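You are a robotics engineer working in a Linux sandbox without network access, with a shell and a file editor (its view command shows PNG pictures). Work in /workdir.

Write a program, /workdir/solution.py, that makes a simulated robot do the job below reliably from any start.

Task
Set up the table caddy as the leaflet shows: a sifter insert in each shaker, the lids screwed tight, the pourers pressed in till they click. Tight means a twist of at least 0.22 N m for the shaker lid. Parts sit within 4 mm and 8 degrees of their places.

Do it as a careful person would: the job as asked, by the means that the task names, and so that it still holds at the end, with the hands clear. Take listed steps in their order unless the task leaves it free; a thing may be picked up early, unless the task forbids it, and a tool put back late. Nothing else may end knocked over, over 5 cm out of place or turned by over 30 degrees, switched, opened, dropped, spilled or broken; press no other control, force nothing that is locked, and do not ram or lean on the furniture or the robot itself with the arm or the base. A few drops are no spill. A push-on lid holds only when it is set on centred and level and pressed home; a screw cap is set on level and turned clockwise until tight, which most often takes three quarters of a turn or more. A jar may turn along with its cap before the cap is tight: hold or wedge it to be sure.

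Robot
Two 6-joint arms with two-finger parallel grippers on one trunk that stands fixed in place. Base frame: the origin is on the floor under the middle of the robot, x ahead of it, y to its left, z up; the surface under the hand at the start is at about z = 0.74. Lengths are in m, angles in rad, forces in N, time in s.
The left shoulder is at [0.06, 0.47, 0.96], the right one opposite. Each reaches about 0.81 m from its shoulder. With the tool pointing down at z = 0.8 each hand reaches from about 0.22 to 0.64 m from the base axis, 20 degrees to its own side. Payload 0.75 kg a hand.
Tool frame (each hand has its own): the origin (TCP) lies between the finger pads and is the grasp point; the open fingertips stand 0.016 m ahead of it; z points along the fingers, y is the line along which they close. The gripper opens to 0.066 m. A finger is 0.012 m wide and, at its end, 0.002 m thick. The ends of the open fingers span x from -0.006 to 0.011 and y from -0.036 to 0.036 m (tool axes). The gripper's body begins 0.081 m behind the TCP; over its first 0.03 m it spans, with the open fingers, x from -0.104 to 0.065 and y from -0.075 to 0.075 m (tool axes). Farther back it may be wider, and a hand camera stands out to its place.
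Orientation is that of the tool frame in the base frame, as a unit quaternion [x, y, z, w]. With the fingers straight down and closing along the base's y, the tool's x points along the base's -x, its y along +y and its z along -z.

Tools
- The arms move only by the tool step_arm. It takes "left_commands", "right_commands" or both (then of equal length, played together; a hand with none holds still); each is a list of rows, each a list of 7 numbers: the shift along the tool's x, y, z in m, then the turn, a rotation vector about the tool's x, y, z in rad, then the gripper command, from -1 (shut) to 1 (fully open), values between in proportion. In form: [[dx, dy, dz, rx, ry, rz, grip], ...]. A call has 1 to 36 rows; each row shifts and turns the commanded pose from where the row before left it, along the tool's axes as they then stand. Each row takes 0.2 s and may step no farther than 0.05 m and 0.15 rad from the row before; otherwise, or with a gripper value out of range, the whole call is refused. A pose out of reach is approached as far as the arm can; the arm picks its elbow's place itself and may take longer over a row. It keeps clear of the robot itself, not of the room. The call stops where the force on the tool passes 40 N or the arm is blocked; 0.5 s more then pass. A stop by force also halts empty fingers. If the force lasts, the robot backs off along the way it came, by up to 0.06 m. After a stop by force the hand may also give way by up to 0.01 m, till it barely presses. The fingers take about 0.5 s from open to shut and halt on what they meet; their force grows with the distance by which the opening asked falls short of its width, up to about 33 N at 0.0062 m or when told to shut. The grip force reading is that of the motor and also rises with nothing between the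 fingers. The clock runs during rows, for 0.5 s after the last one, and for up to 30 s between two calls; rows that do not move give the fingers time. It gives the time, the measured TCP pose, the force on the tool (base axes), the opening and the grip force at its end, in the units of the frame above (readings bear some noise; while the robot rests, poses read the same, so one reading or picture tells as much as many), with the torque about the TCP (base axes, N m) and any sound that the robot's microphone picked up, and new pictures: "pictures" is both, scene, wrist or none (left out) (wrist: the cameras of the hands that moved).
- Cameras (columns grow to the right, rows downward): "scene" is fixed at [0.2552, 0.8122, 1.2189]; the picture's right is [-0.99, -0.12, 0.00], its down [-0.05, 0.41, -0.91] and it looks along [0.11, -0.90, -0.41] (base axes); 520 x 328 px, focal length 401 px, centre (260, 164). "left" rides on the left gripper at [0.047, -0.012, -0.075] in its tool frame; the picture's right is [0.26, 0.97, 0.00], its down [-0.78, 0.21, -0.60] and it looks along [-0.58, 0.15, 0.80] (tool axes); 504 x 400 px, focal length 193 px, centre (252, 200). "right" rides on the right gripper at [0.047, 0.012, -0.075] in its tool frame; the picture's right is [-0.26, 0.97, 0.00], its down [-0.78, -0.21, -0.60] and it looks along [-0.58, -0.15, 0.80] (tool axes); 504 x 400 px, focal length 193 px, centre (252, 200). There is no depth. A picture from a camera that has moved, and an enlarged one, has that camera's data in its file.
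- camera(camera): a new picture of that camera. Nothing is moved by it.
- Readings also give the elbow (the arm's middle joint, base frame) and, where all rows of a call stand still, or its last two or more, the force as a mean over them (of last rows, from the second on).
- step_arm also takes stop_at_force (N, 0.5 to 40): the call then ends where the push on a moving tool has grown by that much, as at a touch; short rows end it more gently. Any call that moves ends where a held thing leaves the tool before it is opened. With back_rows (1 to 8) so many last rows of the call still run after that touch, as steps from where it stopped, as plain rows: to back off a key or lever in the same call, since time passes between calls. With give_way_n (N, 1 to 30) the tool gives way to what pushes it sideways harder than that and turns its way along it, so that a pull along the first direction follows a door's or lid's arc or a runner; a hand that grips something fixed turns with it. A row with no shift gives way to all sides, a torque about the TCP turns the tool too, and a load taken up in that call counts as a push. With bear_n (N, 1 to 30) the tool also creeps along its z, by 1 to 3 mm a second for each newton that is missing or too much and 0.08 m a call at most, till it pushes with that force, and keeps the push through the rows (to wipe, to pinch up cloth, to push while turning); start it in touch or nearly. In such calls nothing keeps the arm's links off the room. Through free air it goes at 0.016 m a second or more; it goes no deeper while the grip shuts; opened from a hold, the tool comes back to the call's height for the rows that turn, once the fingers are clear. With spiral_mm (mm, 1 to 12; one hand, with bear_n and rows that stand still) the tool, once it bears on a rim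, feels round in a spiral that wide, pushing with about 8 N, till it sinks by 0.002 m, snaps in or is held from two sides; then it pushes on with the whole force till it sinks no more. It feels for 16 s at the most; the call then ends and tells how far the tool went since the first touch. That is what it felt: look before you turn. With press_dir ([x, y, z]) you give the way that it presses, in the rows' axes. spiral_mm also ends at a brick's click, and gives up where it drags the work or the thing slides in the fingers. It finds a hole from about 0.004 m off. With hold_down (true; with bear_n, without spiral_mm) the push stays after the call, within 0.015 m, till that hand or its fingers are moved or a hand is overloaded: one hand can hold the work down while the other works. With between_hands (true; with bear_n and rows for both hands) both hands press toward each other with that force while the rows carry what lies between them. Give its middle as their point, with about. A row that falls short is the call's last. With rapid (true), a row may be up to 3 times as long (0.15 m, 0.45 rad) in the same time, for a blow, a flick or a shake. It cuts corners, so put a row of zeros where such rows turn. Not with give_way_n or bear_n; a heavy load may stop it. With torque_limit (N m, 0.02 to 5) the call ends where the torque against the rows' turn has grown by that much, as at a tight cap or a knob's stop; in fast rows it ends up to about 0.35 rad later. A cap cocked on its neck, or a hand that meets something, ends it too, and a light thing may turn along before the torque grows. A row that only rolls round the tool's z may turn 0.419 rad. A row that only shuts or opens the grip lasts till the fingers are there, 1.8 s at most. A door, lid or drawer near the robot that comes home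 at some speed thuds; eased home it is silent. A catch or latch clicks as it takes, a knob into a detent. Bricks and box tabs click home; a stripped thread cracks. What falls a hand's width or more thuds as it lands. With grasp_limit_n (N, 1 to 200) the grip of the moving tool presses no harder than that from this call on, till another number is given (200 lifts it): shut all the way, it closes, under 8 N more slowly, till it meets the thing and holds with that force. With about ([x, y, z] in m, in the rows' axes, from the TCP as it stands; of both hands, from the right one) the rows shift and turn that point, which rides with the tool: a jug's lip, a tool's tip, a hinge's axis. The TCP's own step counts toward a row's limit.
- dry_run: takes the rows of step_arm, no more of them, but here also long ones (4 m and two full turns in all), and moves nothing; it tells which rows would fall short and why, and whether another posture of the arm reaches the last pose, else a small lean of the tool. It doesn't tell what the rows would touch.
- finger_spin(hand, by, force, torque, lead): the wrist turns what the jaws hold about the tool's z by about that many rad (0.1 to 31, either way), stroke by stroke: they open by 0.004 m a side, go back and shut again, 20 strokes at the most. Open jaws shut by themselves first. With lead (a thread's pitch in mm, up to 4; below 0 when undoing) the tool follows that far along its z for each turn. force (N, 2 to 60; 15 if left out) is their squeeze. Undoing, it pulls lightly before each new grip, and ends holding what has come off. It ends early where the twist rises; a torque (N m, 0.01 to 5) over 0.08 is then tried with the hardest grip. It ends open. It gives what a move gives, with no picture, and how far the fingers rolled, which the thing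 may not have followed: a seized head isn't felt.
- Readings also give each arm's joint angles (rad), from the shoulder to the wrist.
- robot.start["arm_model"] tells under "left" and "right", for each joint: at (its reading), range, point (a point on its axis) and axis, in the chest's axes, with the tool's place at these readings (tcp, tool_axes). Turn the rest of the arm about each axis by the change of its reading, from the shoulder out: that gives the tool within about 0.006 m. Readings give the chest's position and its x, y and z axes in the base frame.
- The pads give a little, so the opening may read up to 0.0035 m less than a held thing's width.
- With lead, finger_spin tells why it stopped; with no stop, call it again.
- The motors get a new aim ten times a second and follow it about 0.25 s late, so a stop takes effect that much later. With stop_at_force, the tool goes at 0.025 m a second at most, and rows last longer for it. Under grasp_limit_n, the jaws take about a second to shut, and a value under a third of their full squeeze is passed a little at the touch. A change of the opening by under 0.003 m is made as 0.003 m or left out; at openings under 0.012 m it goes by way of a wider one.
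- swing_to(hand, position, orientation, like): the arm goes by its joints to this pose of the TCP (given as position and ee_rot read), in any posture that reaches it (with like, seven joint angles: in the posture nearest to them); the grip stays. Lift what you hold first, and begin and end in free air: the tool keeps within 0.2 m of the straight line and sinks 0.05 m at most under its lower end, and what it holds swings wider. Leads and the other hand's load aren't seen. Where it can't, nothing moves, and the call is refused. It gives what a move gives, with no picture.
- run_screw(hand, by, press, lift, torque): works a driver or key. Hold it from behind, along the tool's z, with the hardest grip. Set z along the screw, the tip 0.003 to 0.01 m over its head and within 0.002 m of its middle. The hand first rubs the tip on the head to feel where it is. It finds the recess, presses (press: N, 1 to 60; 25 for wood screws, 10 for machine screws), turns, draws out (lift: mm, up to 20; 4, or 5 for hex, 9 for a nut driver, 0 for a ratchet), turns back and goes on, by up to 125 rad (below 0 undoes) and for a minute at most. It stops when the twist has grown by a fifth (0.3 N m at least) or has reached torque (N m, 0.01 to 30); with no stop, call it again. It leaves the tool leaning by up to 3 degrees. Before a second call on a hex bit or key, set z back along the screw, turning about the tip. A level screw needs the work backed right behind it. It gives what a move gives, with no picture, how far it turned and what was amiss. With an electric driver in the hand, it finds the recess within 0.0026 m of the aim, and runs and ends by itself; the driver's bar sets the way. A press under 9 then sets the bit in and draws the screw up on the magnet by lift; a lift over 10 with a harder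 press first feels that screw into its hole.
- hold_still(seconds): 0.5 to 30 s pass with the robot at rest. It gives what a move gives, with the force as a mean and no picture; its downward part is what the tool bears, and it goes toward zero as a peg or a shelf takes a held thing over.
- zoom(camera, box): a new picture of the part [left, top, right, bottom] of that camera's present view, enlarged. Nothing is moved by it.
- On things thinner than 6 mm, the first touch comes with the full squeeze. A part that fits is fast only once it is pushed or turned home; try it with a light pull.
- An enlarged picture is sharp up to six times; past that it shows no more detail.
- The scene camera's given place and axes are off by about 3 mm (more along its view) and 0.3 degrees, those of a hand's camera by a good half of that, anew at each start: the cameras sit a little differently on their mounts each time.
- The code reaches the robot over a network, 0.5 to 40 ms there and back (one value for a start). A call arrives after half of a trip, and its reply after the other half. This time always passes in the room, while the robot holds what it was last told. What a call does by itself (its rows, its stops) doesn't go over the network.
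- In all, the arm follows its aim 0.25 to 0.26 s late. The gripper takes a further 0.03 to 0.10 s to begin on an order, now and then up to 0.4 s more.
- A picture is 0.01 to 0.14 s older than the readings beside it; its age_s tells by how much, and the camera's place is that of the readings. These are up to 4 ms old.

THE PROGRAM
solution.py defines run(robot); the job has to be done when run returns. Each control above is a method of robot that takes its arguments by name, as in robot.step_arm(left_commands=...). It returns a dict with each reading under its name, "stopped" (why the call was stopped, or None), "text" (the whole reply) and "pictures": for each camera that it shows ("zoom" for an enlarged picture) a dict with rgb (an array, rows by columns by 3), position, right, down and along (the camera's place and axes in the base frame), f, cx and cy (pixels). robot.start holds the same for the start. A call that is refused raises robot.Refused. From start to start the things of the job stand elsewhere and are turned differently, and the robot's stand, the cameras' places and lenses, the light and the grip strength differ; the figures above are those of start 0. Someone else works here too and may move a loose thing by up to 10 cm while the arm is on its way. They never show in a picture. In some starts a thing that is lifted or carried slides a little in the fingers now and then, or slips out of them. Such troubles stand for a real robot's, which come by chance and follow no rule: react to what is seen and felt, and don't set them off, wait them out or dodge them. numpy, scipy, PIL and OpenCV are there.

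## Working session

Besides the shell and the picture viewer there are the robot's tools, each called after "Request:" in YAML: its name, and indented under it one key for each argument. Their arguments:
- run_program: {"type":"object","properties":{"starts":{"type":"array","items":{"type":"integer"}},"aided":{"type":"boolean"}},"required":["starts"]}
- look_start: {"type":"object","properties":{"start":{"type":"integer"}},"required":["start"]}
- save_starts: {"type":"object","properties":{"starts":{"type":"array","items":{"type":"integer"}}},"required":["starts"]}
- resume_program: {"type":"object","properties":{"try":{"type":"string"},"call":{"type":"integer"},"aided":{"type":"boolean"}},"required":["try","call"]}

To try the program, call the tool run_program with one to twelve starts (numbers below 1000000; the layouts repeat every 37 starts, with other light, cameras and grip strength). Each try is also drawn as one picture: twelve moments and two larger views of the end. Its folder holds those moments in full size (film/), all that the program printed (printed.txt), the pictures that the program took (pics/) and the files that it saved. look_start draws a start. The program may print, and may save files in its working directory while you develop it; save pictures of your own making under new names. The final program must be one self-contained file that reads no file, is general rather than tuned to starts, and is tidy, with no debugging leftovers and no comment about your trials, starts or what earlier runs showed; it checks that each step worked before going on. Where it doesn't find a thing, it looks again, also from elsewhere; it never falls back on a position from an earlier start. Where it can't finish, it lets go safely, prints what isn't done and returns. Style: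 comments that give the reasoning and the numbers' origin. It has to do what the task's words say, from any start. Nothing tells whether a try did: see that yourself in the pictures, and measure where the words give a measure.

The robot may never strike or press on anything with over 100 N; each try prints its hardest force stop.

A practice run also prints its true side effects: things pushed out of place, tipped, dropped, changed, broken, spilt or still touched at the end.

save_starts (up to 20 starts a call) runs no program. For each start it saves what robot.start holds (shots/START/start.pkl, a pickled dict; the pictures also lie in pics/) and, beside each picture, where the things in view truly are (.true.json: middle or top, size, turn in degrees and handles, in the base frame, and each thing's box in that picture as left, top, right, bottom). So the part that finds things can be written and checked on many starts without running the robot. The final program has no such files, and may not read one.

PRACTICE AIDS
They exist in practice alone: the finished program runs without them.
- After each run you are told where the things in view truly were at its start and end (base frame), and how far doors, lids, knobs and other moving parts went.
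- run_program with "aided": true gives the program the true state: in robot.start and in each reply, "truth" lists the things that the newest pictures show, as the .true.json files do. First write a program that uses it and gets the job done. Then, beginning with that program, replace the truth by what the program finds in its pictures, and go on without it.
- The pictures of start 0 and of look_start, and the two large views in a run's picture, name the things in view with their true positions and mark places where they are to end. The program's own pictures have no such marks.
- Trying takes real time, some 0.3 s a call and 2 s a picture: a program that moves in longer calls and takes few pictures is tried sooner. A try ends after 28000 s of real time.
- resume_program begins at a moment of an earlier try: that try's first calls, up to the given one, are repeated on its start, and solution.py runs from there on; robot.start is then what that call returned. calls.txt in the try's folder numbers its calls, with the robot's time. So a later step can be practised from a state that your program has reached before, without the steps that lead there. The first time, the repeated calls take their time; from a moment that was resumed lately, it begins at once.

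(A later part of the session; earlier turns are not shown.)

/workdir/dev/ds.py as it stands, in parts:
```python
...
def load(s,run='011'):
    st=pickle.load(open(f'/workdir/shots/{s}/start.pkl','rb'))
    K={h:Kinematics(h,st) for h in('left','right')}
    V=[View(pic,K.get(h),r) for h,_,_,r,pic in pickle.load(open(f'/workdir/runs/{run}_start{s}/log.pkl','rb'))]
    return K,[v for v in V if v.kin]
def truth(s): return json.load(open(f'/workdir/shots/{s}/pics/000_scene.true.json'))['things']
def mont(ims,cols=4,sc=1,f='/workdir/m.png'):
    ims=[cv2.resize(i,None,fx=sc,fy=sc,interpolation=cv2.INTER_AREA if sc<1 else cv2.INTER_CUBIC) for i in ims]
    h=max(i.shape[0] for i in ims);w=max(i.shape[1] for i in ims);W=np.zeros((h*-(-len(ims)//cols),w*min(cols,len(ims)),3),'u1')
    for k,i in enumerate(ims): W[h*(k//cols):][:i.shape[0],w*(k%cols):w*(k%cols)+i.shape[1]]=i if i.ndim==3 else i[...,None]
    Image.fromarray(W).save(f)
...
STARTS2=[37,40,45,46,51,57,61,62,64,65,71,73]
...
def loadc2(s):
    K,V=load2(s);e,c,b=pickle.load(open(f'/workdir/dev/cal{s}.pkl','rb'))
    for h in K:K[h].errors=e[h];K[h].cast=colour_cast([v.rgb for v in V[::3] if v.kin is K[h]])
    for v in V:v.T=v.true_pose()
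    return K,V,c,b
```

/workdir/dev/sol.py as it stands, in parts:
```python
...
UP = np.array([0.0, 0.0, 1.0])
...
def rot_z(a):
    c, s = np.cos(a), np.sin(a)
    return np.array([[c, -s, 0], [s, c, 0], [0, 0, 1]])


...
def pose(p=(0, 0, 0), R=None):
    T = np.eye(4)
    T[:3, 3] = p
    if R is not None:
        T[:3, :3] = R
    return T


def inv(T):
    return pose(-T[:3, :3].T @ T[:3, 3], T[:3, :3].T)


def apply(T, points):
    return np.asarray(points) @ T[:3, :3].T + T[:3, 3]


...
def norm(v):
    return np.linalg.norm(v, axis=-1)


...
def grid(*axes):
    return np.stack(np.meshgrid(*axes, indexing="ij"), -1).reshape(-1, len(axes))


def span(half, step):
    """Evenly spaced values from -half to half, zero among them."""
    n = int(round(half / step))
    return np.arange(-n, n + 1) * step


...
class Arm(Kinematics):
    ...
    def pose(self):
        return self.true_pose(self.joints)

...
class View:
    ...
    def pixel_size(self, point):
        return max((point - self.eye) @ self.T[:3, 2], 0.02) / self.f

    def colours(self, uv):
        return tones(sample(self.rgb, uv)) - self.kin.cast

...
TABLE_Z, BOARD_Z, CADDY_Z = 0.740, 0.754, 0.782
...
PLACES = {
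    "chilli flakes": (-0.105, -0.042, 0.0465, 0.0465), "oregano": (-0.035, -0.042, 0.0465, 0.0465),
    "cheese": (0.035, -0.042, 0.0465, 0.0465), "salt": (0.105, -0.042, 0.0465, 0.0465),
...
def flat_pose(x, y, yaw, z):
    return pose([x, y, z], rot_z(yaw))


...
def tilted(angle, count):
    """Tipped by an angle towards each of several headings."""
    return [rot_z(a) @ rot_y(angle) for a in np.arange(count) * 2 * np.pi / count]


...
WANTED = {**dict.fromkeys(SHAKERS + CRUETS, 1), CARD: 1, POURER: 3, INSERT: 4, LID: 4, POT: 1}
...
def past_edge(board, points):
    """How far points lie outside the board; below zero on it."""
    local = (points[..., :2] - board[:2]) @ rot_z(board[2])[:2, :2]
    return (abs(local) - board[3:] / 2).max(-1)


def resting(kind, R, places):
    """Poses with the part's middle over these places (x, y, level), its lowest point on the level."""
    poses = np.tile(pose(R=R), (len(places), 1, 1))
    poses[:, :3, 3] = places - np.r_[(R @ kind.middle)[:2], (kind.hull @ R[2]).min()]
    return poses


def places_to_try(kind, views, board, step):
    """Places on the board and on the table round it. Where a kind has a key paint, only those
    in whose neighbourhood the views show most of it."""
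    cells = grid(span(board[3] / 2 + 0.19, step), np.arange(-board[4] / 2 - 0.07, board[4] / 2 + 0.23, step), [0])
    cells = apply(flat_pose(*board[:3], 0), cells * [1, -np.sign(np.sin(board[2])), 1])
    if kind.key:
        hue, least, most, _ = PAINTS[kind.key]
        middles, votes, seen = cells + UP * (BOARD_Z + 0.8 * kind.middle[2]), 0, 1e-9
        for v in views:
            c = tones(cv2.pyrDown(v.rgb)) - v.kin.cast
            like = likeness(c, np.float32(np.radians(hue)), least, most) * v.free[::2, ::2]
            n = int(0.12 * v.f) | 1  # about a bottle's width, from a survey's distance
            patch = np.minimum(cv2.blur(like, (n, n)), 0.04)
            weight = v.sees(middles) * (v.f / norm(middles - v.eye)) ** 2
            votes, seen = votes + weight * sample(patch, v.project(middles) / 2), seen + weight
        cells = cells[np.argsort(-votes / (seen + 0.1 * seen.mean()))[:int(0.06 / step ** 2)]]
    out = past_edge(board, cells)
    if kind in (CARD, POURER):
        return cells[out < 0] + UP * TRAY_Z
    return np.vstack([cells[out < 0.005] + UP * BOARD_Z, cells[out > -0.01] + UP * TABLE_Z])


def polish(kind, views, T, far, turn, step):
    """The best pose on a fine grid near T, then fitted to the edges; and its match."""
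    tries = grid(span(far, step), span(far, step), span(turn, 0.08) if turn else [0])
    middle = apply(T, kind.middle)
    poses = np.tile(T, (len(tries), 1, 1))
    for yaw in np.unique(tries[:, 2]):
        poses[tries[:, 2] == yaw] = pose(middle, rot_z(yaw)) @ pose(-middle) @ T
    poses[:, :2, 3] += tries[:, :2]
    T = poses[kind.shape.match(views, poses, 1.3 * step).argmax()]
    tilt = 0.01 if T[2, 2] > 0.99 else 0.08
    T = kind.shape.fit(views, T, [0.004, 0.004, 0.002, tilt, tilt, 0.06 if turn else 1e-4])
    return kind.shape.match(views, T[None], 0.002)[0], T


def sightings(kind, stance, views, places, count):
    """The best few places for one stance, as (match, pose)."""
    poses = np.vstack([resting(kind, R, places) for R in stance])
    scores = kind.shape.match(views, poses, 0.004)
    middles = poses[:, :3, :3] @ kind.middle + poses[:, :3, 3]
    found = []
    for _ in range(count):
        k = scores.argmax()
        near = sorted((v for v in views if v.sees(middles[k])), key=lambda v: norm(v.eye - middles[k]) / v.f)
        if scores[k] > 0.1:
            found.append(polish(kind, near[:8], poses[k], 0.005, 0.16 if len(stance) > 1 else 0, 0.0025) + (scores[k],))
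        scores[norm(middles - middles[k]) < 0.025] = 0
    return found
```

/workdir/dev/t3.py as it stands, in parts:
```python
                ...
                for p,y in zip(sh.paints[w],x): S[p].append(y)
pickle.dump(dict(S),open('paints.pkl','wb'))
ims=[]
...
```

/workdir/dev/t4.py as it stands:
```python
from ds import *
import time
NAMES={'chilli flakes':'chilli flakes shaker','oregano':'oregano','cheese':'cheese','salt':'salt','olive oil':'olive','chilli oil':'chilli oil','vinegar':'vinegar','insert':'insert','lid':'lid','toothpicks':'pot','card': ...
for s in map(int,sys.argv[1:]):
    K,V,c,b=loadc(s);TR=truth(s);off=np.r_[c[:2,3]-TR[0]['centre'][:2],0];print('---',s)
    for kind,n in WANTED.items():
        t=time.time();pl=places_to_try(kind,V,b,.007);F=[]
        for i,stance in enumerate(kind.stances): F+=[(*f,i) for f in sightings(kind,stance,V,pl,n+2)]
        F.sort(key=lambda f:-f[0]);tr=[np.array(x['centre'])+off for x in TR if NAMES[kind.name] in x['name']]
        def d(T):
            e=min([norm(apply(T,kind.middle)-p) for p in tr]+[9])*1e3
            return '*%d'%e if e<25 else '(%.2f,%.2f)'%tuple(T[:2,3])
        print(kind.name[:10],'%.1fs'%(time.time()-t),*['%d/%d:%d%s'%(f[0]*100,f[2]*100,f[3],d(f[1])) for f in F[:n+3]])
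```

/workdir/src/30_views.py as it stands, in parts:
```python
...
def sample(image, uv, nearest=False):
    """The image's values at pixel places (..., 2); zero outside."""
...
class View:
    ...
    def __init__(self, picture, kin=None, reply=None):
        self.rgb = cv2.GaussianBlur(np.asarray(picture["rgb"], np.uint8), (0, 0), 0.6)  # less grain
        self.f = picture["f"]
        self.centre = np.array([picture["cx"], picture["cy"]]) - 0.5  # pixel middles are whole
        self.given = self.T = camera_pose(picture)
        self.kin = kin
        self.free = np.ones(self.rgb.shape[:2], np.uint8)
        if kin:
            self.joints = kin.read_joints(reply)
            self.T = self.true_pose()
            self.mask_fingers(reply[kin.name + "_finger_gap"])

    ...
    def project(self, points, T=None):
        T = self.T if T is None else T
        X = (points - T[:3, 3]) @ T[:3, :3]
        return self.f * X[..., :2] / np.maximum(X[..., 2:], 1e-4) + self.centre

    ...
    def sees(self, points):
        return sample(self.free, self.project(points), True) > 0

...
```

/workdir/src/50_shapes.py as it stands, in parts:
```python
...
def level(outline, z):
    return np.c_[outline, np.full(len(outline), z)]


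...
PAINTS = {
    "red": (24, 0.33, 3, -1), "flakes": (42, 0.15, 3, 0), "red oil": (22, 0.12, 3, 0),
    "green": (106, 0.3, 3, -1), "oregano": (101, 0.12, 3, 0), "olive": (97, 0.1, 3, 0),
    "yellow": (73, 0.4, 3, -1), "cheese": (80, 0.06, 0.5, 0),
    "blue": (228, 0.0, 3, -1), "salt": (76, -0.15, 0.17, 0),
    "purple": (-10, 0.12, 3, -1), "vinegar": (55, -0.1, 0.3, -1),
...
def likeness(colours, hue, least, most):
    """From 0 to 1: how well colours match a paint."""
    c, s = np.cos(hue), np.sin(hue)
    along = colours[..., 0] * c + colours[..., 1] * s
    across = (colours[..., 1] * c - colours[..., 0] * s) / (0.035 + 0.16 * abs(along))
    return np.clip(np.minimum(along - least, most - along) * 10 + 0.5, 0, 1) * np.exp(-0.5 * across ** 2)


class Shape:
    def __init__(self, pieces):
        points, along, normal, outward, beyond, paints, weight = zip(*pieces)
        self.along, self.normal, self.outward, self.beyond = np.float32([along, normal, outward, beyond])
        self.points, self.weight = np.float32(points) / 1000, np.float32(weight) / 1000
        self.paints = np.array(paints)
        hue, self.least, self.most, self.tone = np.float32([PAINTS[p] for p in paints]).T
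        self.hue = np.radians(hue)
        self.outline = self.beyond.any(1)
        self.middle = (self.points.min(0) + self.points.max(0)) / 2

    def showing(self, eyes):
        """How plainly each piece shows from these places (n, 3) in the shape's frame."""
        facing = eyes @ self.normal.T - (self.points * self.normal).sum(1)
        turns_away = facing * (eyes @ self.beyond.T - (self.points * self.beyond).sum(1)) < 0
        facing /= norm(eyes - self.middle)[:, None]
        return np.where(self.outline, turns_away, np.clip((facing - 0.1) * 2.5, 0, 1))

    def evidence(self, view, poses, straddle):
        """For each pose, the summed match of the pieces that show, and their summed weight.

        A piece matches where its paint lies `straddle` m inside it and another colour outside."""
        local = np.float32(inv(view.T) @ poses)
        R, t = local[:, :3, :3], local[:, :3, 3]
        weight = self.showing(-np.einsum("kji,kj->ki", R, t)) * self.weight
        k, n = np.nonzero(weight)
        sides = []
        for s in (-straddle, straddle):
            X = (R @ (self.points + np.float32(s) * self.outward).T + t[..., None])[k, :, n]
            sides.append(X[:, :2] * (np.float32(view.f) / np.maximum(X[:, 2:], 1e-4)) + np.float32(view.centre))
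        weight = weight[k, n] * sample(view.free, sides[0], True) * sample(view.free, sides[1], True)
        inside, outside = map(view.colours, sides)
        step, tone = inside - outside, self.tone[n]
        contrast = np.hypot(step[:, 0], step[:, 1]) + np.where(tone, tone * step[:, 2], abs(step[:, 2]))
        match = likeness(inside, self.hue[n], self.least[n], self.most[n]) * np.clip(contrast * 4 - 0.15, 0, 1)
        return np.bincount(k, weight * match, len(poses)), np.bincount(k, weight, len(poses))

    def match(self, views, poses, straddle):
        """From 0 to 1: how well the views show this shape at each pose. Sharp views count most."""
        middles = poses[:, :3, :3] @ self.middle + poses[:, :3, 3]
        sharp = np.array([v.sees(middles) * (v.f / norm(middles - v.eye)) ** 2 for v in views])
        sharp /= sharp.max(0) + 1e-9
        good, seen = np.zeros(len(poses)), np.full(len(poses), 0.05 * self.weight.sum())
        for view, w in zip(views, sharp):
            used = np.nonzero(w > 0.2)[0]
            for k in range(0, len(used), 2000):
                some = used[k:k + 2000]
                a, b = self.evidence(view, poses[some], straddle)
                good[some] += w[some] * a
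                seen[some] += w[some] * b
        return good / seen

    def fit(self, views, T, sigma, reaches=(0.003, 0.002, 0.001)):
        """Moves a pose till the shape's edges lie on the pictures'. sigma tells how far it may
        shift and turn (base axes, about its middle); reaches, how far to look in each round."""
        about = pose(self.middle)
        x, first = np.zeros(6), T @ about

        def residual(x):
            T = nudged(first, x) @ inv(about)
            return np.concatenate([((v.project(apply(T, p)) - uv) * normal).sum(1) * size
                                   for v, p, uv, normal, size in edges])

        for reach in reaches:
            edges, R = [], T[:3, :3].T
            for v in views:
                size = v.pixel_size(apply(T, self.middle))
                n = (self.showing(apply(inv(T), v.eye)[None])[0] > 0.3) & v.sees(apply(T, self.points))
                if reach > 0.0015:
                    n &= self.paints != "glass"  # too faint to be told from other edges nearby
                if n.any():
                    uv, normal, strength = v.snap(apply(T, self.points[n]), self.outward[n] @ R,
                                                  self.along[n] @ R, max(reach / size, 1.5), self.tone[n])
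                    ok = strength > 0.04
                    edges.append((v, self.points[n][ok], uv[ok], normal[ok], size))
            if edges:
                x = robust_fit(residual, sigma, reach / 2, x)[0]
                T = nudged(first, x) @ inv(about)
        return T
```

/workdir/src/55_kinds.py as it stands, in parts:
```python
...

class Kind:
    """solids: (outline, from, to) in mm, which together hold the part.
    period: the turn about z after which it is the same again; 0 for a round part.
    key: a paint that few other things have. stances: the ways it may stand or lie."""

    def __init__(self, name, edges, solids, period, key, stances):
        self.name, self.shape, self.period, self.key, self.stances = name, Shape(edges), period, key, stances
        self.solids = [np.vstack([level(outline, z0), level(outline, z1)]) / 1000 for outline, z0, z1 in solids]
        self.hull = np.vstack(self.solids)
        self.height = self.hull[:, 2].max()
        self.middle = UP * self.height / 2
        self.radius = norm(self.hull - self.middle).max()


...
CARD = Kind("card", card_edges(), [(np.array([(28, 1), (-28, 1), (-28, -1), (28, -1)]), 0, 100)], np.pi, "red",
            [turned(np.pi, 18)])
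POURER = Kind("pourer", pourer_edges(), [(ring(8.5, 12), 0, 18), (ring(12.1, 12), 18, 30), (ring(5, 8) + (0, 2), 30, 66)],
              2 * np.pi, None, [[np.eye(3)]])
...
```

View /workdir/m.png

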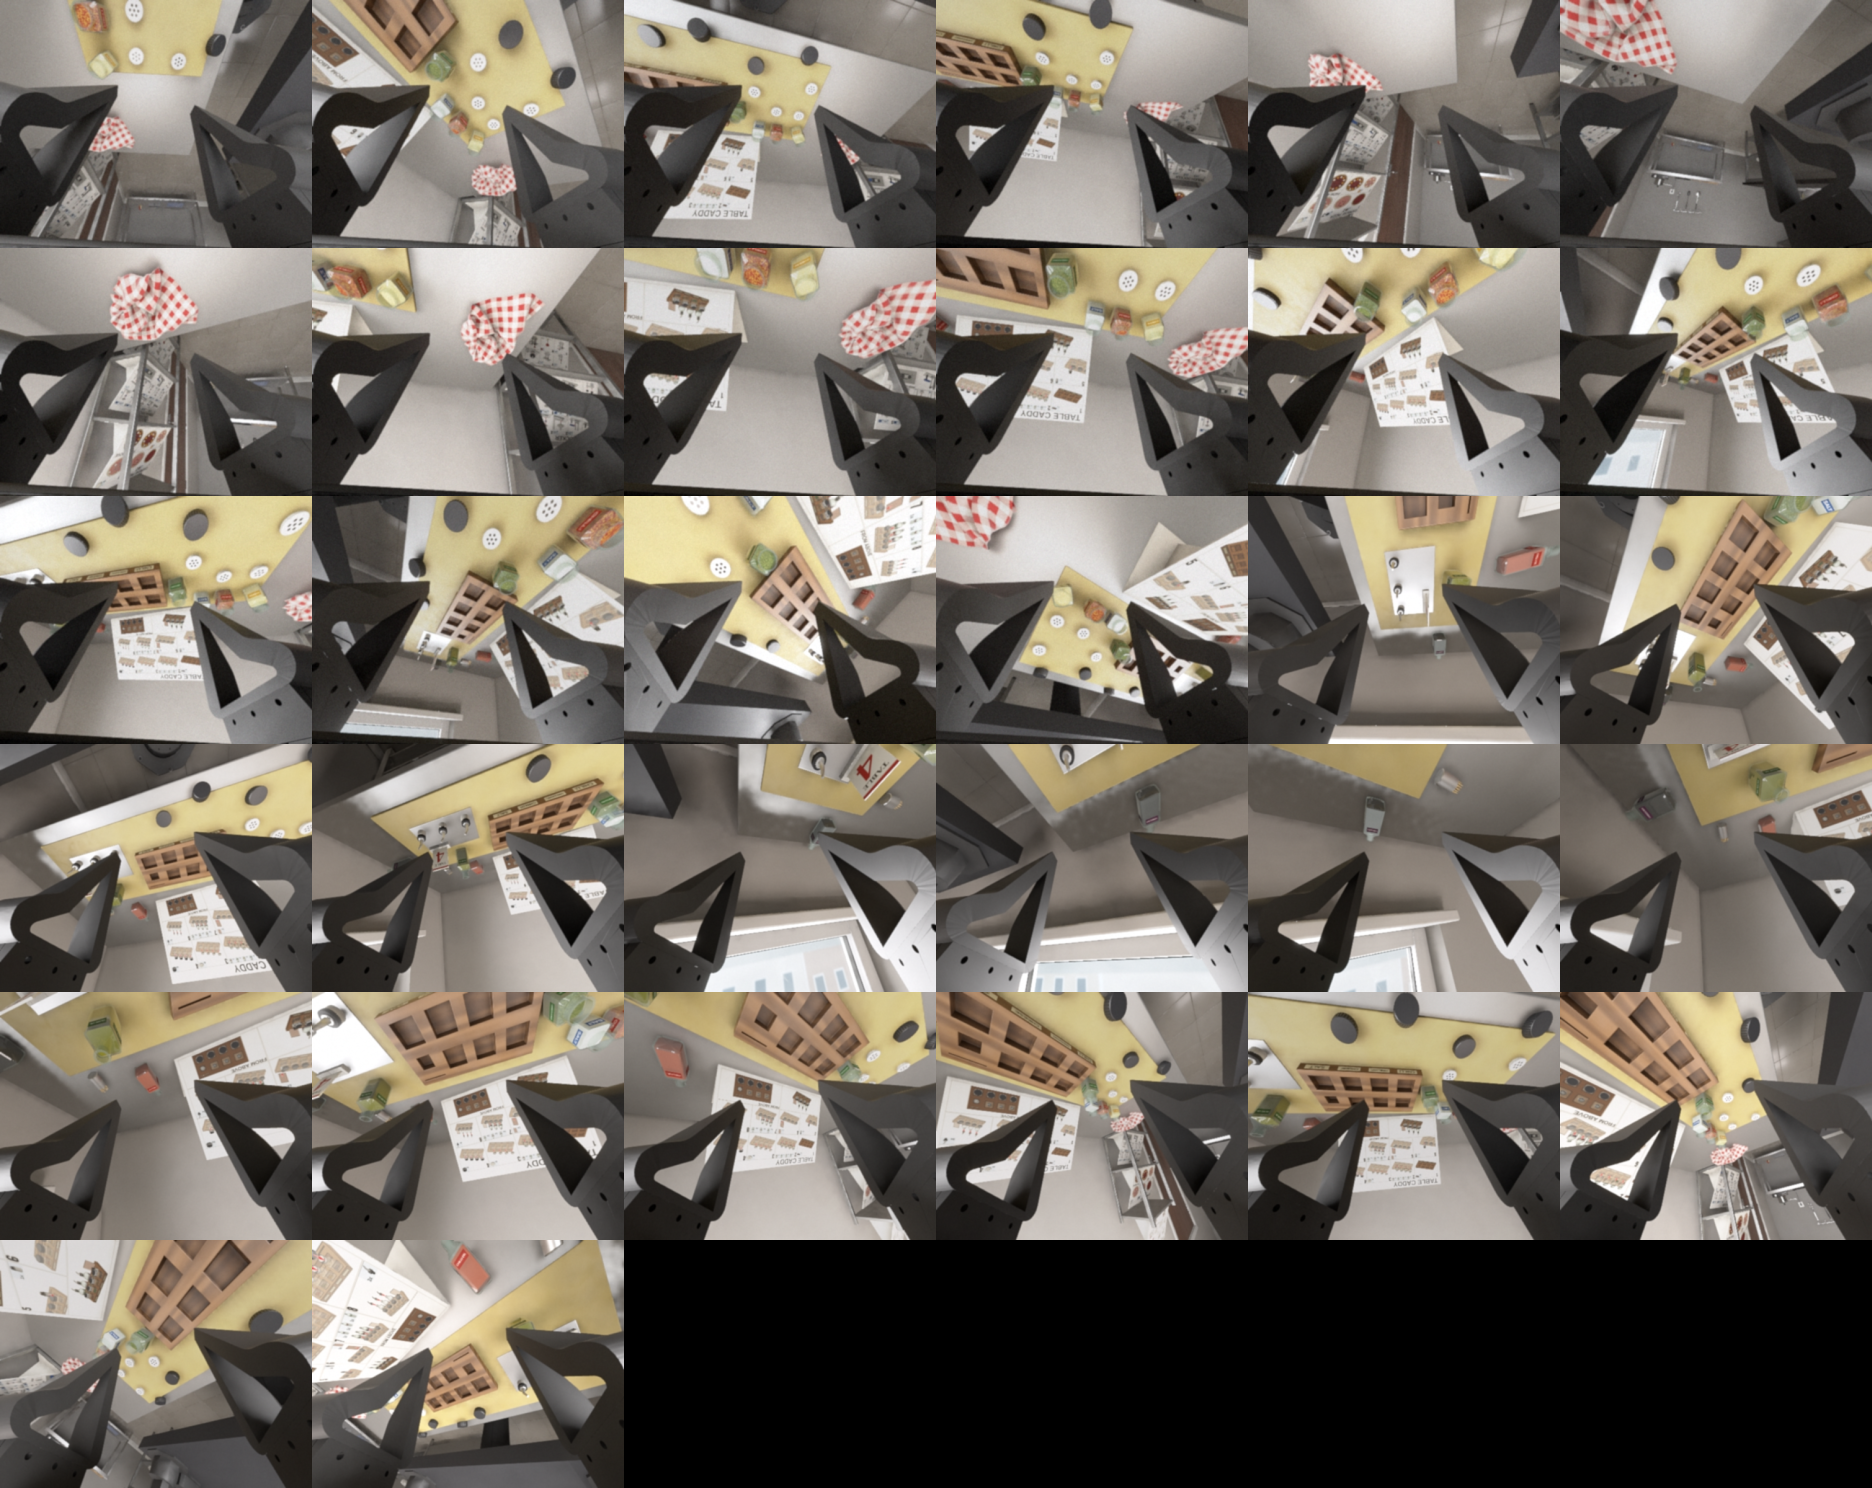

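```bash
cd /workdir; python3 - <<'F'
import re
s=open('src/50_shapes.py').read()
a=s.index('class Shape:');b=s.index('    def fit(')
s=s[:a]+'''class Shape:
    def __init__(self, pieces):
        points, along, normal, outward, beyond, paints, weight = zip(*pieces)
        self.along, self.normal, self.outward, self.beyond = np.float32([along, normal, outward, beyond])
        self.points, self.weight = np.float32(points) / 1000, np.float32(weight) / 1000
        self.paints = np.array(paints)
        hue, self.least, self.most, self.tone = np.float32([PAINTS[p] for p in paints]).T
        self.hue = np.radians(hue)
        self.outline = self.beyond.any(1)
        self.middle = (self.points.min(0) + self.points.max(0)) / 2

    def showing(self, eyes):
        """How plainly each piece shows from these places (n, 3) in the shape's frame."""
        facing = eyes @ self.normal.T - (self.points * self.normal).sum(1)
        turns_away = facing * (eyes @ self.beyond.T - (self.points * self.beyond).sum(1)) < 0
        facing /= norm(eyes - self.middle)[:, None]
        return np.where(self.outline, turns_away, np.clip((facing - 0.1) * 2.5, 0, 1))

    def evidence(self, view, poses, straddle):
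        """For each pose, the summed match of the pieces that show, and their summed weight.

        A piece matches where its paint lies `straddle` m inside it and another colour outside."""
        local = np.float32(inv(view.T)) @ poses
        weight = self.showing(-np.einsum("kji,kj->ki", local[:, :3, :3], local[:, :3, 3])) * self.weight
        shown = np.flatnonzero(weight)
        k, n = np.divmod(shown, len(self.weight))
        sides = []
        for s in (-straddle, straddle):
            points = np.vstack([(self.points + np.float32(s) * self.outward).T, np.ones_like(self.weight)])
            x, y, z = ((local[:, axis] @ points).take(shown) for axis in range(3))
            scale = np.float32(view.f) / np.maximum(z, 1e-4)
            sides.append(np.stack([x * scale + float(view.centre[0]), y * scale + float(view.centre[1])], 1))
        weight = weight.take(shown) * sample(view.free, sides[0], True) * sample(view.free, sides[1], True)
        inside, outside = map(view.colours, sides)
        step, tone = inside - outside, self.tone[n]
        contrast = np.hypot(step[:, 0], step[:, 1]) + np.where(tone, tone * step[:, 2], abs(step[:, 2]))
        match = likeness(inside, self.hue[n], self.least[n], self.most[n]) * np.clip(contrast * 4 - 0.15, 0, 1)
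        return np.bincount(k, weight * match, len(poses)), np.bincount(k, weight, len(poses))

    def match(self, views, poses, straddle, count=8):
        """From 0 to 1: how well the sharpest few views show this shape at each pose."""
        middles, poses = poses[:, :3, :3] @ self.middle + poses[:, :3, 3], np.float32(poses)
        cells, cell_of = np.unique(np.round(middles / 0.015) @ [1, 1j, 1e-3], return_index=True, return_inverse=True)[1:]
        best = sharpest(views, middles[cells], count)
        good, seen = np.zeros(len(poses)), np.full(len(poses), 0.05 * self.weight.sum())
        batch = 200000 // len(self.weight)
        for view, chosen in zip(views, best):
            used = np.flatnonzero(chosen[cell_of])
            for k in range(0, len(used), batch):
                some = used[k:k + batch]
                a, b = self.evidence(view, poses[some], straddle)
                good[some] += a
                seen[some] += b
        return good / seen

'''+s[b:]
open('src/50_shapes.py','w').write(s)
s=open('src/30_views.py').read()
s+='''

def sharpest(views, points, count):
    """For each view and point: whether it is among the few that show the point largest."""
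    size = np.array([v.sees(points) * v.f / norm(points - v.eye) for v in views])
    limit = np.sort(size, 0)[-min(count, len(views))]
    return (size >= np.maximum(limit, 0.3 * size.max(0))) & (size > 0)
'''
open('src/30_views.py','w').write(s)
s=open('src/55_kinds.py').read()
s=s.replace('''        self.solids = [''','''        self.sketch = Shape(sketch(edges))
        self.solids = [''')
s=s.replace('''class Kind:''','''def sketch(edges, count=48):
    """A few pieces that stand for them all in a first, wide search."""
    edges = [e for e in edges if e[5] != "glass" and not e[4].any()]
    total = np.cumsum([e[6] for e in edges])
    picked = np.unique(np.searchsorted(total, (np.arange(count) + 0.5) / count * total[-1]))
    return [(*edges[k][:6], total[-1] / len(picked)) for k in picked]


class Kind:''')
open('src/55_kinds.py','w').write(s)
F
cat > src/60_finding.py <<'F'
# ---------------------------------------------------------------- finding the parts
TRAY_Z = 0.758


def past_edge(board, points):
    """How far points lie outside the board; below zero on it."""
    local = (points[..., :2] - board[:2]) @ rot_z(board[2])[:2, :2]
    return (abs(local) - board[3:] / 2).max(-1)


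def resting(kind, R, places):
    """Poses with the part's middle over these places (x, y, level), its lowest point on the level."""
    poses = np.tile(pose(R=R), (len(places), 1, 1))
    poses[:, :3, 3] = places - np.r_[(R @ kind.middle)[:2], (kind.hull @ R[2]).min()]
    return poses


def paint_maps(views, paint):
    hue, least, most, _ = PAINTS[paint]
    for v in views:
        like = likeness(v.small - v.kin.cast, np.float32(np.radians(hue)), least, most) * v.free[::4, ::4]
        n = int(0.05 * v.f) | 1  # about a bottle's width, from a survey's distance
        yield np.minimum(cv2.blur(like, (n, n)), 0.04)


def places_to_try(kind, views, board, step):
    """Places on the board and on the table round it. Where a kind has a key paint, only those
    in whose neighbourhood the views show most of it."""
    cells = grid(span(board[3] / 2 + 0.19, step), np.arange(-board[4] / 2 - 0.07, board[4] / 2 + 0.23, step), [0])
    cells = apply(flat_pose(*board[:3], 0), cells * [1, -np.sign(np.sin(board[2])), 1])
    if kind.key:
        middles, votes = cells + UP * (BOARD_Z + 0.8 * kind.middle[2]), 0
        chosen = sharpest(views, middles, 8)
        for v, patch, used in zip(views, paint_maps(views, kind.key), chosen):
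            votes = votes + used * sample(patch, v.project(middles) / 4)
        cells = cells[np.argsort(-votes / (chosen.sum(0) + 0.5))[:int(0.06 / step ** 2)]]
    out = past_edge(board, cells)
    if kind in (CARD, POURER):
        return cells[out < 0] + UP * TRAY_Z
    return np.vstack([cells[out < 0.005] + UP * BOARD_Z, cells[out > -0.01] + UP * TABLE_Z])


def polish(kind, views, T, far, turn, step):
    """The best pose on a fine grid near T, then fitted to the edges; and its match."""
    tries = grid(span(far, step), span(far, step), span(turn, 0.08) if turn else [0])
    middle = apply(T, kind.middle)
    poses = np.tile(T, (len(tries), 1, 1))
    for yaw in np.unique(tries[:, 2]):
        poses[tries[:, 2] == yaw] = pose(middle, rot_z(yaw)) @ pose(-middle) @ T
    poses[:, :2, 3] += tries[:, :2]
    T = poses[kind.shape.match(views, poses, 1.3 * step).argmax()]
    tilt = 0.01 if T[2, 2] > 0.99 else 0.08
    T = kind.shape.fit(views, T, [0.004, 0.004, 0.002, tilt, tilt, 0.06 if turn else 1e-4])
    return kind.shape.match(views, T[None], 0.002)[0], T


def sightings(kind, stance, views, places, count):
    """The best few places for one stance, as (match, pose)."""
    poses = np.vstack([resting(kind, R, places) for R in stance])
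    poses = poses[np.argsort(-kind.sketch.match(views, poses, 0.004, 4))[:150 * count]]
    scores = kind.shape.match(views, poses, 0.004)
    middles = poses[:, :3, :3] @ kind.middle + poses[:, :3, 3]
    found = []
    for _ in range(count):
        k = scores.argmax()
        near = [v for v, good in zip(views, sharpest(views, middles[k:k + 1], 8)) if good[0]]
        if scores[k] > 0.1:
            found.append(polish(kind, near, poses[k], 0.005, 0.16 if len(stance) > 1 else 0, 0.0025) + (scores[k],))
        scores[norm(middles - middles[k]) < 0.025] = 0
    return found
F
sed -i 's|^        self.f = picture\["f"\]$|        self.small = tones(cv2.pyrDown(cv2.pyrDown(self.rgb)))\n&|' src/30_views.py
cd dev; sed -i 's/loadc(s);TR=truth(s)/loadc2(s);TR=truth(s%37)/' t4.py; time python3 t4.py 65 64
```

```text
--- 65
chilli fla 0.9s 51/55:0*1 27/33:1(0.58,0.21) 22/27:1*18 21/28:0(0.48,-0.15)
oregano 0.9s 47/37:0*1 20/30:1*23 20/29:1*23 20/27:0(0.58,-0.39)
cheese 0.9s 56/55:0*1 27/27:0*13 23/29:1*21 19/27:1(0.60,0.29)
salt 1.0s 23/29:0(0.31,-0.02) 22/31:1(0.33,0.27) 21/33:1(0.31,-0.06) 20/32:1(0.29,0.25)
olive oil 0.9s 62/51:0*2 22/26:0(0.51,0.07) 20/30:0(0.53,0.07) 19/31:1(0.55,0.03)
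chilli oil 0.9s 49/37:1*3 27/32:1(0.78,-0.35) 17/27:1(0.63,0.21) 16/21:0(0.72,-0.36)
vinegar 0.9s 22/28:1(0.69,0.44) 19/25:1(0.68,0.44) 18/25:1(0.64,0.43) 14/20:0(0.66,0.51)
card 0.5s 41/20:0*1 19/16:0(0.57,0.21) 16/19:0(0.56,0.20)
pourer 0.3s 64/57:0(0.42,-0.47) 63/55:0(0.42,-0.33) 47/42:0(0.42,-0.40) 28/41:0(0.41,-0.31) 26/41:0(0.57,0.17)
insert 2.2s 84/67:0*2 81/80:0*1 77/73:1*4 74/71:0*1 72/63:0*2 72/59:1*2 72/68:1*4
lid 2.3s 86/86:0*0 85/83:0*1 84/81:1(0.33,-0.03) 83/87:1(0.33,0.25) 64/77:0(0.32,0.25) 64/73:0(0.33,-0.03) 55/59:1*6
toothpicks 5.3s 42/50:2(0.40,-0.32) 37/51:2(0.51,0.17) 37/45:1(0.52,0.20) 36/49:2(0.35,-0.03)
--- 64
chilli fla 1.0s 57/58:0*1 29/34:1(0.59,0.25) 26/31:1(0.62,0.26) 21/29:1*21
oregano 0.9s 61/61:0*2 22/35:1*22 21/29:1(0.61,0.12) 20/27:1(0.61,0.14)
cheese 0.9s 66/61:0*1 30/40:1(0.58,0.31) 23/29:0*14 20/27:1(0.64,0.32)
salt 1.0s 43/27:0*2 19/26:1(0.30,0.20) 19/23:0(0.43,-0.28) 17/26:1(0.34,0.22)
olive oil 1.0s 30/36:1(0.64,0.12) 24/28:1*7 21/25:0(0.59,0.12) 21/33:1(0.60,0.07)
chilli oil 0.9s 57/53:0*1 23/25:0*17 20/27:1(0.64,0.26) 18/24:1(0.68,-0.33)
vinegar 0.9s 25/30:1(0.69,0.48) 22/29:0*3 21/26:1(0.65,0.48) 20/30:1(0.55,0.55)
card 0.4s 17/17:0(0.58,0.26) 15/20:0(0.59,-0.31) 14/18:0(0.61,0.29)
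pourer 0.3s 57/56:0(0.43,-0.42) 57/48:0(0.44,-0.28) 56/50:0(0.43,-0.35) 32/39:0(0.42,-0.26) 26/39:0(0.53,-0.42)
insert 2.5s 84/66:0*1 82/84:0*1 79/79:0*1 77/76:0*1 71/65:1*4 70/70:1*5 67/62:1*3
lid 2.4s 88/81:0(0.42,0.19) 86/85:1*1 85/91:0*1 82/83:0(0.52,0.32) 61/74:0*7 56/59:1*5 42/60:1(0.41,0.19)
toothpicks 5.0s 52/58:2*1 44/54:2(0.51,0.30) 41/52:2(0.52,0.23) 36/42:1(0.68,-0.40)
real	0m37.547s
user	0m59.825s
sys	0m0.619s
```

```bash
cd /workdir/dev; cat > t6.py <<'F'
from ds import *
name=sys.argv[1];ims=[]
for s in map(int,sys.argv[2:]):
    K,V,c,b=loadc2(s);TR=truth(s%37);off=np.r_[c[:2,3]-TR[0]['centre'][:2],0]
    x=[x for x in TR if name in x['name']]
    if not x: continue
    p=np.array(x[0]['centre'])+off
    near=[v for v,g in zip(V,sharpest(V,p[None],8)) if g[0]];near.sort(key=lambda v:norm(p-v.eye)/v.f)
    for v in (near+near)[:8]:
        uv=v.project(p);h=.075/v.pixel_size(p);k=90/h
        M=np.array([[k,0,90-k*uv[0]],[0,k,90-k*uv[1]]]);im=cv2.warpAffine(v.rgb,M,(180,180),flags=cv2.INTER_CUBIC)
        cv2.putText(im,'%d %.1f'%(s,v.pixel_size(p)*1e3),(2,12),0,.4,(255,0,0));ims.append(im)
mont(ims,8)
F
python3 t6.py vinegar 37 40 45 46 51 57 64 65; cp ../m.png ../m2.png; python3 t6.py salt 37 40 45 46 51 57 64 65
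```

```text
(no output)
```

View /workdir/m2.png

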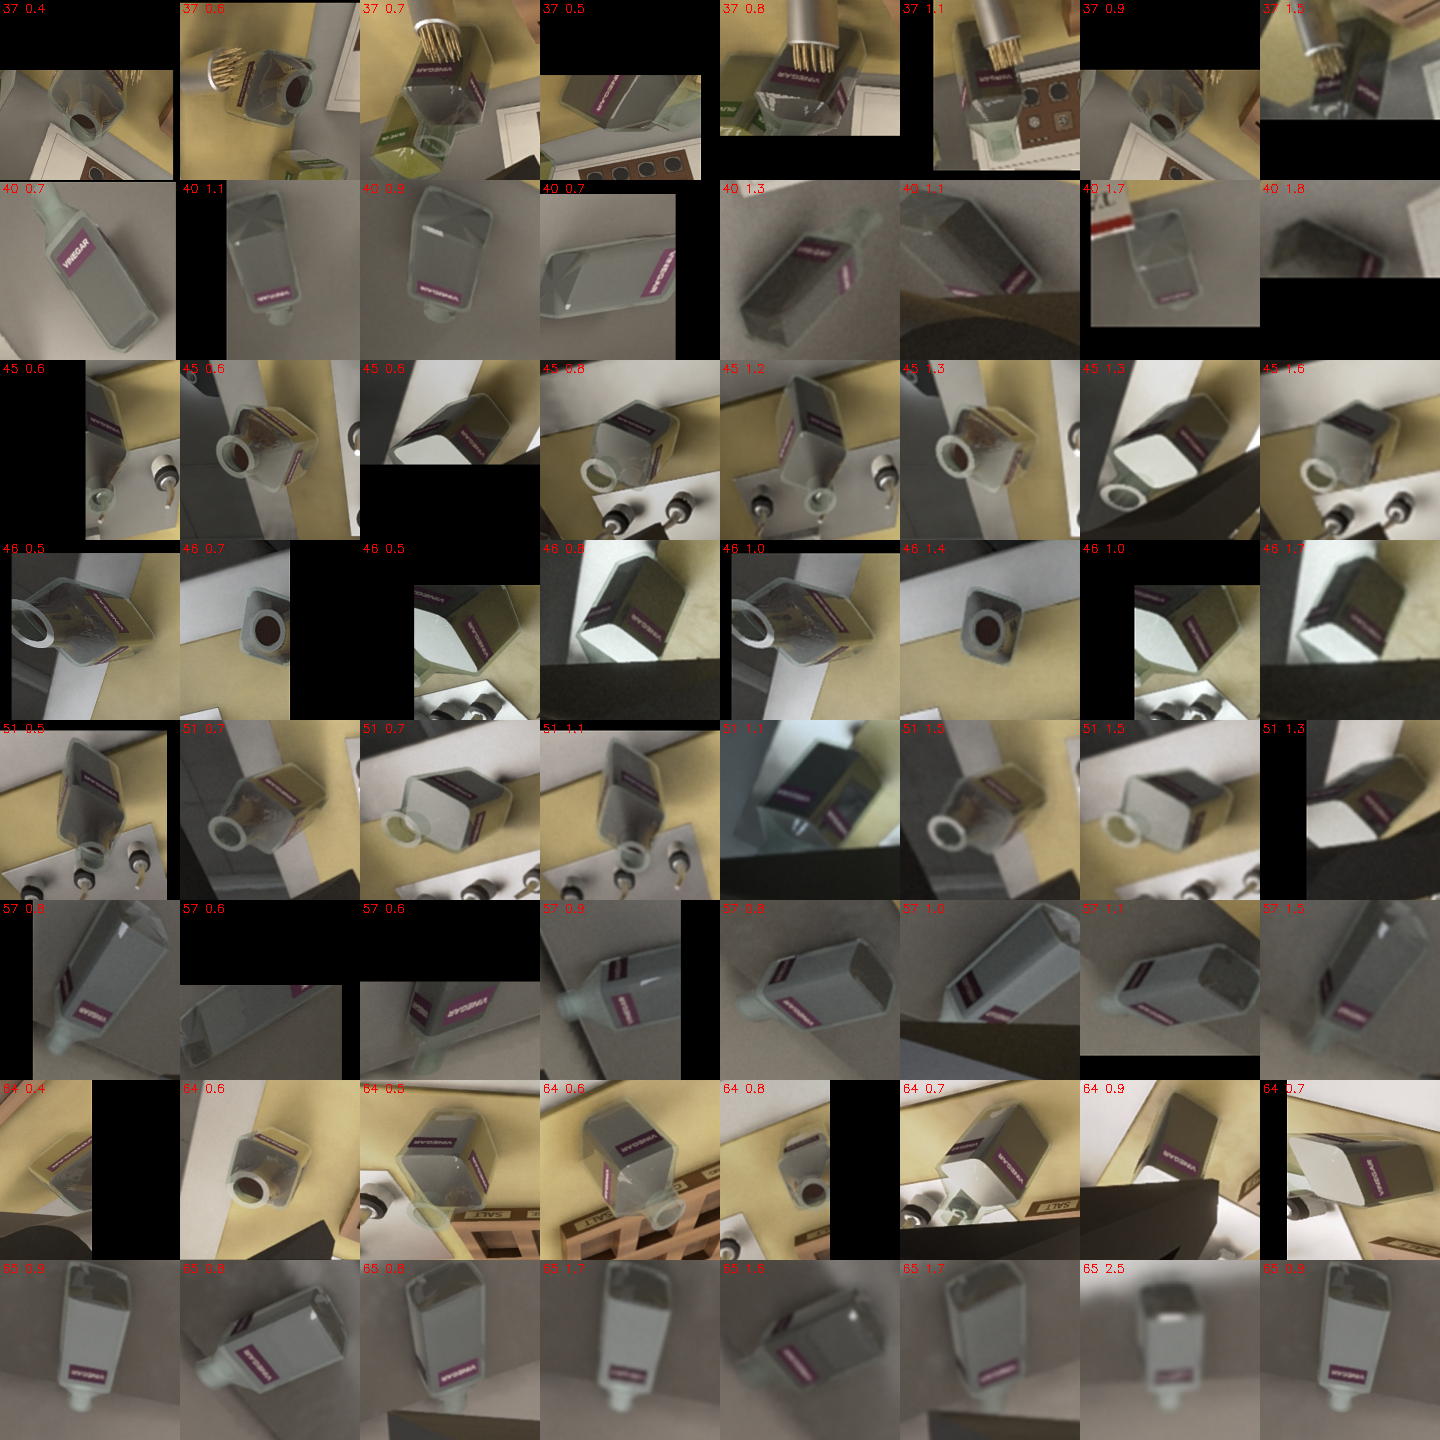

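View /workdir/m.png

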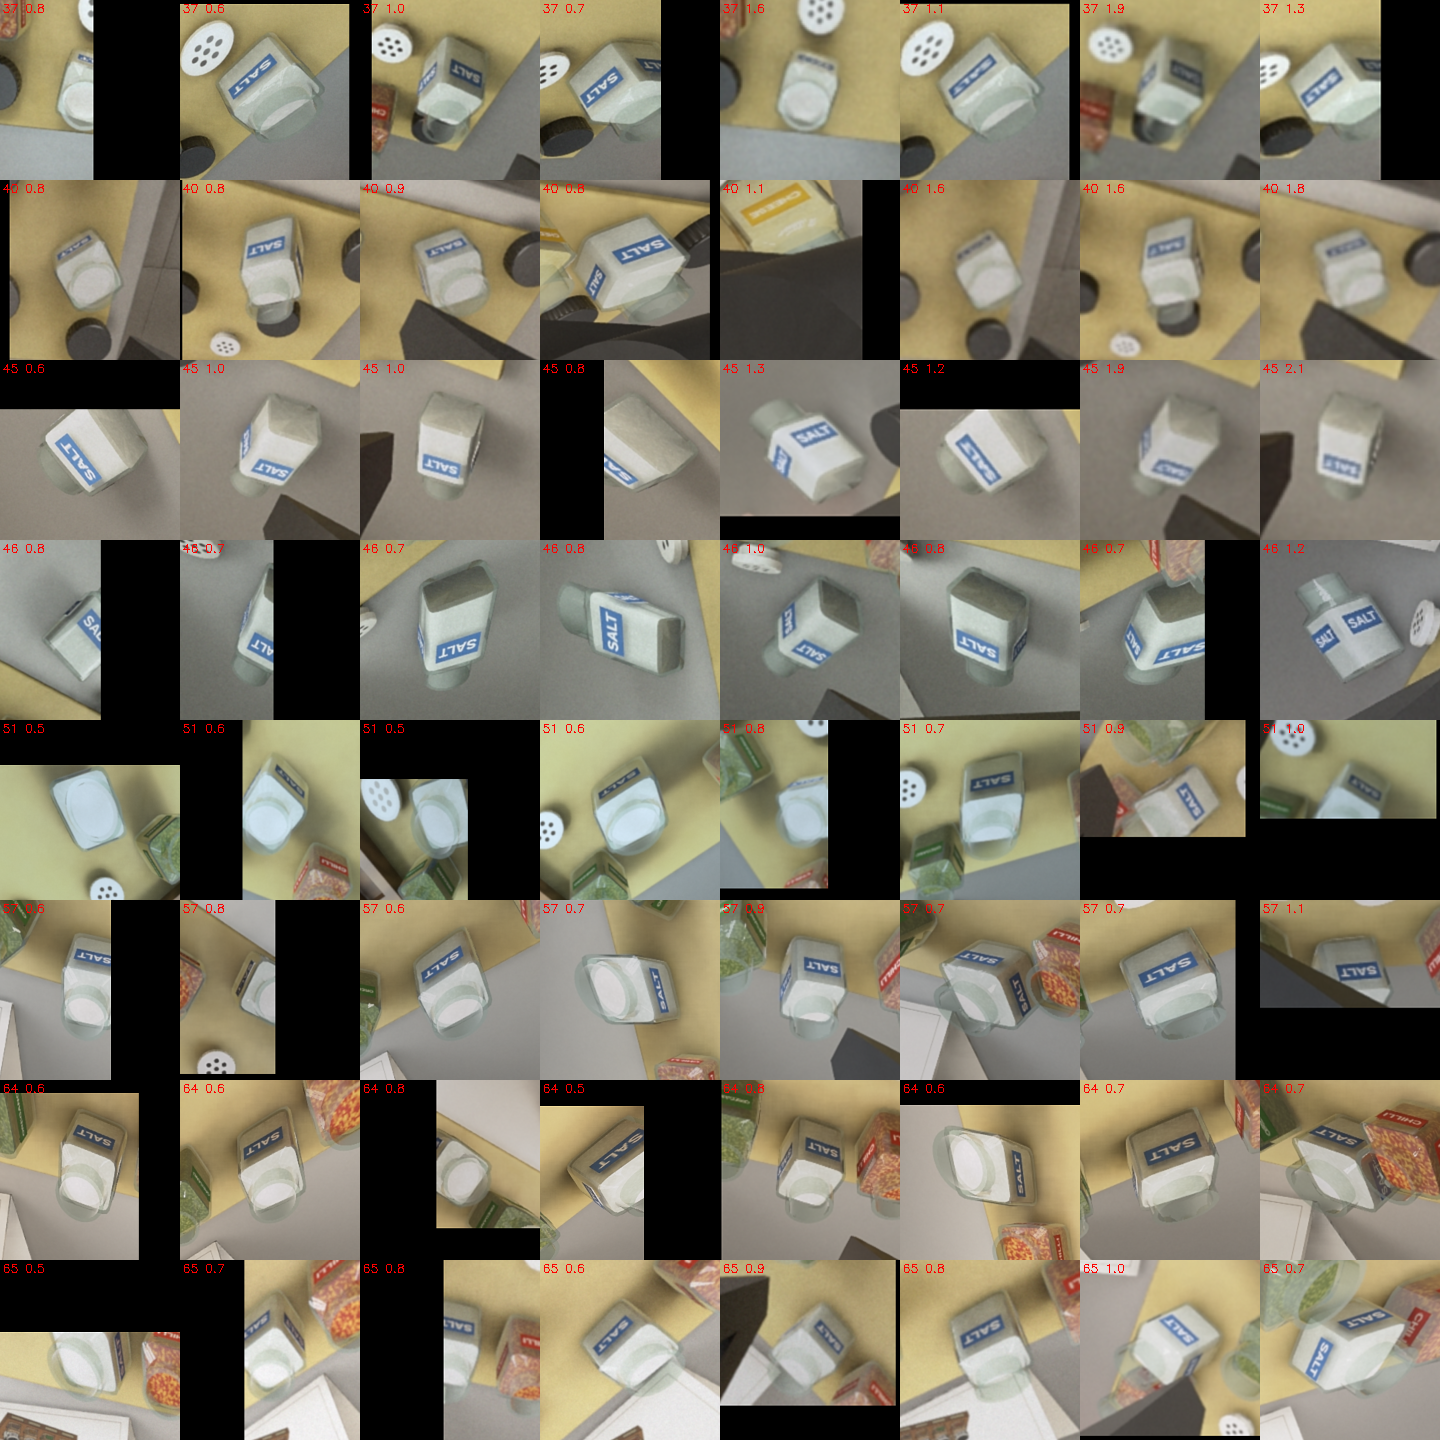

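```bash
cd /workdir/dev; cat > mkgt.py <<'F'
from ds import *
NAMES={'chilli flakes':'chilli flakes shaker','oregano':'oregano','cheese':'cheese','salt':'salt','olive oil':'olive','chilli oil':'chilli oil','vinegar':'vinegar','insert':'insert','lid':'lid','toothpicks':'pot','card':'card','pourer':'pourer'}
for s in map(int,sys.argv[1:]):
    K,V,c,b=loadc2(s);TR=truth(s%37);off=np.r_[c[:2,3]-TR[0]['centre'][:2],0];GT=[];out=[]
    for kind in WANTED:
        for x in [x for x in TR if NAMES[kind.name] in x['name']]:
            p=np.array(x['centre'])+off;t=np.radians(x['tilt'])
            near=[v for v,g in zip(V,sharpest(V,p[None],10)) if g[0]]
            if not near: continue
            Rs=[rot_z(np.radians(x['yaw']))] if x['tilt']<4 else tilted(t,48)
            P=np.array([pose(p-R@kind.middle+d,R) for R in Rs for d in grid(span(.004,.002),span(.004,.002),[0])])
            T=P[kind.shape.match(near,P,.003).argmax()]
            T=kind.shape.fit(near,T,[.003,.003,.002,.02,.02,.04]);m=kind.shape.match(near,T[None],.002)[0]
            GT.append((kind.name,T));out.append('%s%s:%d'%(kind.name[:3]+kind.name[-1],'' if x['tilt']<4 else '/%d'%x['tilt'],m*100))
    for f in sightings(POURER,POURER.stances[0],V,places_to_try(POURER,V,b,.007),3): GT.append(('pourer',f[1]))
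    pickle.dump(GT,open(f'gt{s}.pkl','wb'));print(s,*out)
F
export OMP_NUM_THREADS=1 OPENBLAS_NUM_THREADS=1; (python3 mkgt.py 37 40 45 46 51 57 & sleep 2; python3 mkgt.py 61 62 64 65 71 73; wait)
cat > t7.py <<'F'
from ds import *
KN={k.name:k for k in WANTED};D={}
for s in STARTS2:
    K,V,c,b=loadc2(s)
    for name,T in pickle.load(open(f'gt{s}.pkl','rb')):
        sh=KN[name].shape;p=apply(T,sh.middle)
        for v,g in zip(V,sharpest(V,p[None],8)):
            if not g[0]: continue
            w=sh.showing(apply(inv(T),v.eye)[None])[0]
            a,o=(apply(T,sh.points+k*sh.outward) for k in(-.002,.002));ok=(w>.5)&v.sees(a)&v.sees(o)
            A,O=v.colours(v.project(a)),v.colours(v.project(o))
            for pn in set(sh.paints[ok]):
                n=ok&(sh.paints==pn);D.setdefault(pn+('' if pn not in('red','green','black') else ' '+name[:8]),[]).append(np.c_[A[n],O[n]])
D={k:np.vstack(v) for k,v in D.items()};pickle.dump(D,open('paints.pkl','wb'))
ims=[]
for k in sorted(D):
    d=D[k];row=[]
    for x,y,sc in((d[:,0],d[:,1],110),(d[:,0]-d[:,3],d[:,1]-d[:,4],110)):
        H=np.histogram2d(-y*sc,x*sc,bins=220,range=[[-130,90],[-80,140]])[0];H=cv2.GaussianBlur(H,(0,0),1.2);im=(255*(1-np.clip(H/H.max()*3,0,1)**.6)).astype('u1');im=np.dstack([im]*3)
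        for g in np.arange(-1,1.3,.25): 
            col=(255,0,0) if g==0 else (200,200,255)
            i=int(130-g*sc);j=int(80+g*sc)
            if 0<=i<220: im[i,::2]=col
            if 0<=j<220: im[::2,j]=col
        row.append(im)
    im=np.hstack(row);im[:,-2:]=0;cv2.putText(im,'%s dL %.2f %.2f %.2f'%(k,*np.percentile(d[:,2]-d[:,5],[20,50,80])),(2,12),0,.45,(0,100,0));ims.append(im)
mont(ims,4)
F
python3 t7.py
```

```text
37 chis:57 oreo:54 chee:69 salt:58 olil:62 chil/90:51 vinr:37 card:57 inst:88 inst:84 inst:88 inst:69 lidd:84 lidd/31:85 toos/31:55
40 chis:53 oreo:46 chee:57 salt:50 olil/90:26 chil:50 vinr/90:18 card:34 inst:80 inst:85 inst/50:47 inst:80 lidd:86 lidd:79 toos:55
45 chis:57 oreo:51 chee:54 salt/90:56 olil:61 chil/90:23 vinr:37 card:53 inst:75 inst:87 inst:76 inst:84 lidd:76 lidd:79 toos/90:64
46 chis:47 oreo:52 chee:63 salt/90:71 olil:64 chil/90:42 vinr:40 card:46 inst:88 inst:91 inst/45:57 inst:84 lidd:85 lidd:87 toos:65
51 chis:41 oreo:56 chee:65 salt:58 olil/90:24 chil:50 vinr:36 card:50 inst:79 inst:92 inst/48:42 inst:85 lidd:73 lidd:82 toos:61
57 chis:48 oreo:44 chee:65 salt:57 olil:60 chil:42 vinr/90:17 card:29 inst:92 inst:89 inst:83 inst:89 lidd:79 lidd:89 toos/90:48
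61 chis:46 oreo:38 chee:62 salt:58 olil/90:29 chil:39 vinr/90:20 card:33 inst:87 inst:93 inst:75 inst:83 lidd:87 lidd:83 toos:60
62 chis:58 oreo:58 chee/90:40 salt:54 olil:70 chil:62 vinr/90:19 card:47 inst:67 inst:74 inst:75 inst:78 lidd:81 lidd/28:82 toos:57
64 chis:55 oreo:59 chee:66 salt:49 olil/90:25 chil:57 vinr:38 card:35 inst:81 inst:84 inst:83 inst:77 lidd/27:83 lidd:83 toos/90:52
65 chis:51 oreo:47 chee:59 salt:56 olil:61 chil/90:49 vinr/90:19 card:38 inst:84 inst:81 inst:73 inst:76 lidd:85 lidd:85 toos/90:36
71 chis:54 oreo:49 chee/90:75 salt:51 olil:58 chil/90:48 vinr:35 card:41 inst:84 inst:86 inst:83 inst:83 lidd:85 lidd:87 toos:52
73 chis:49 oreo:48 chee:53 salt:49 olil/90:43 chil/90:29 vinr:36 card:32 inst:65 inst:80 inst/44:55 inst/45:52 lidd:85 lidd:75 toos:60
```

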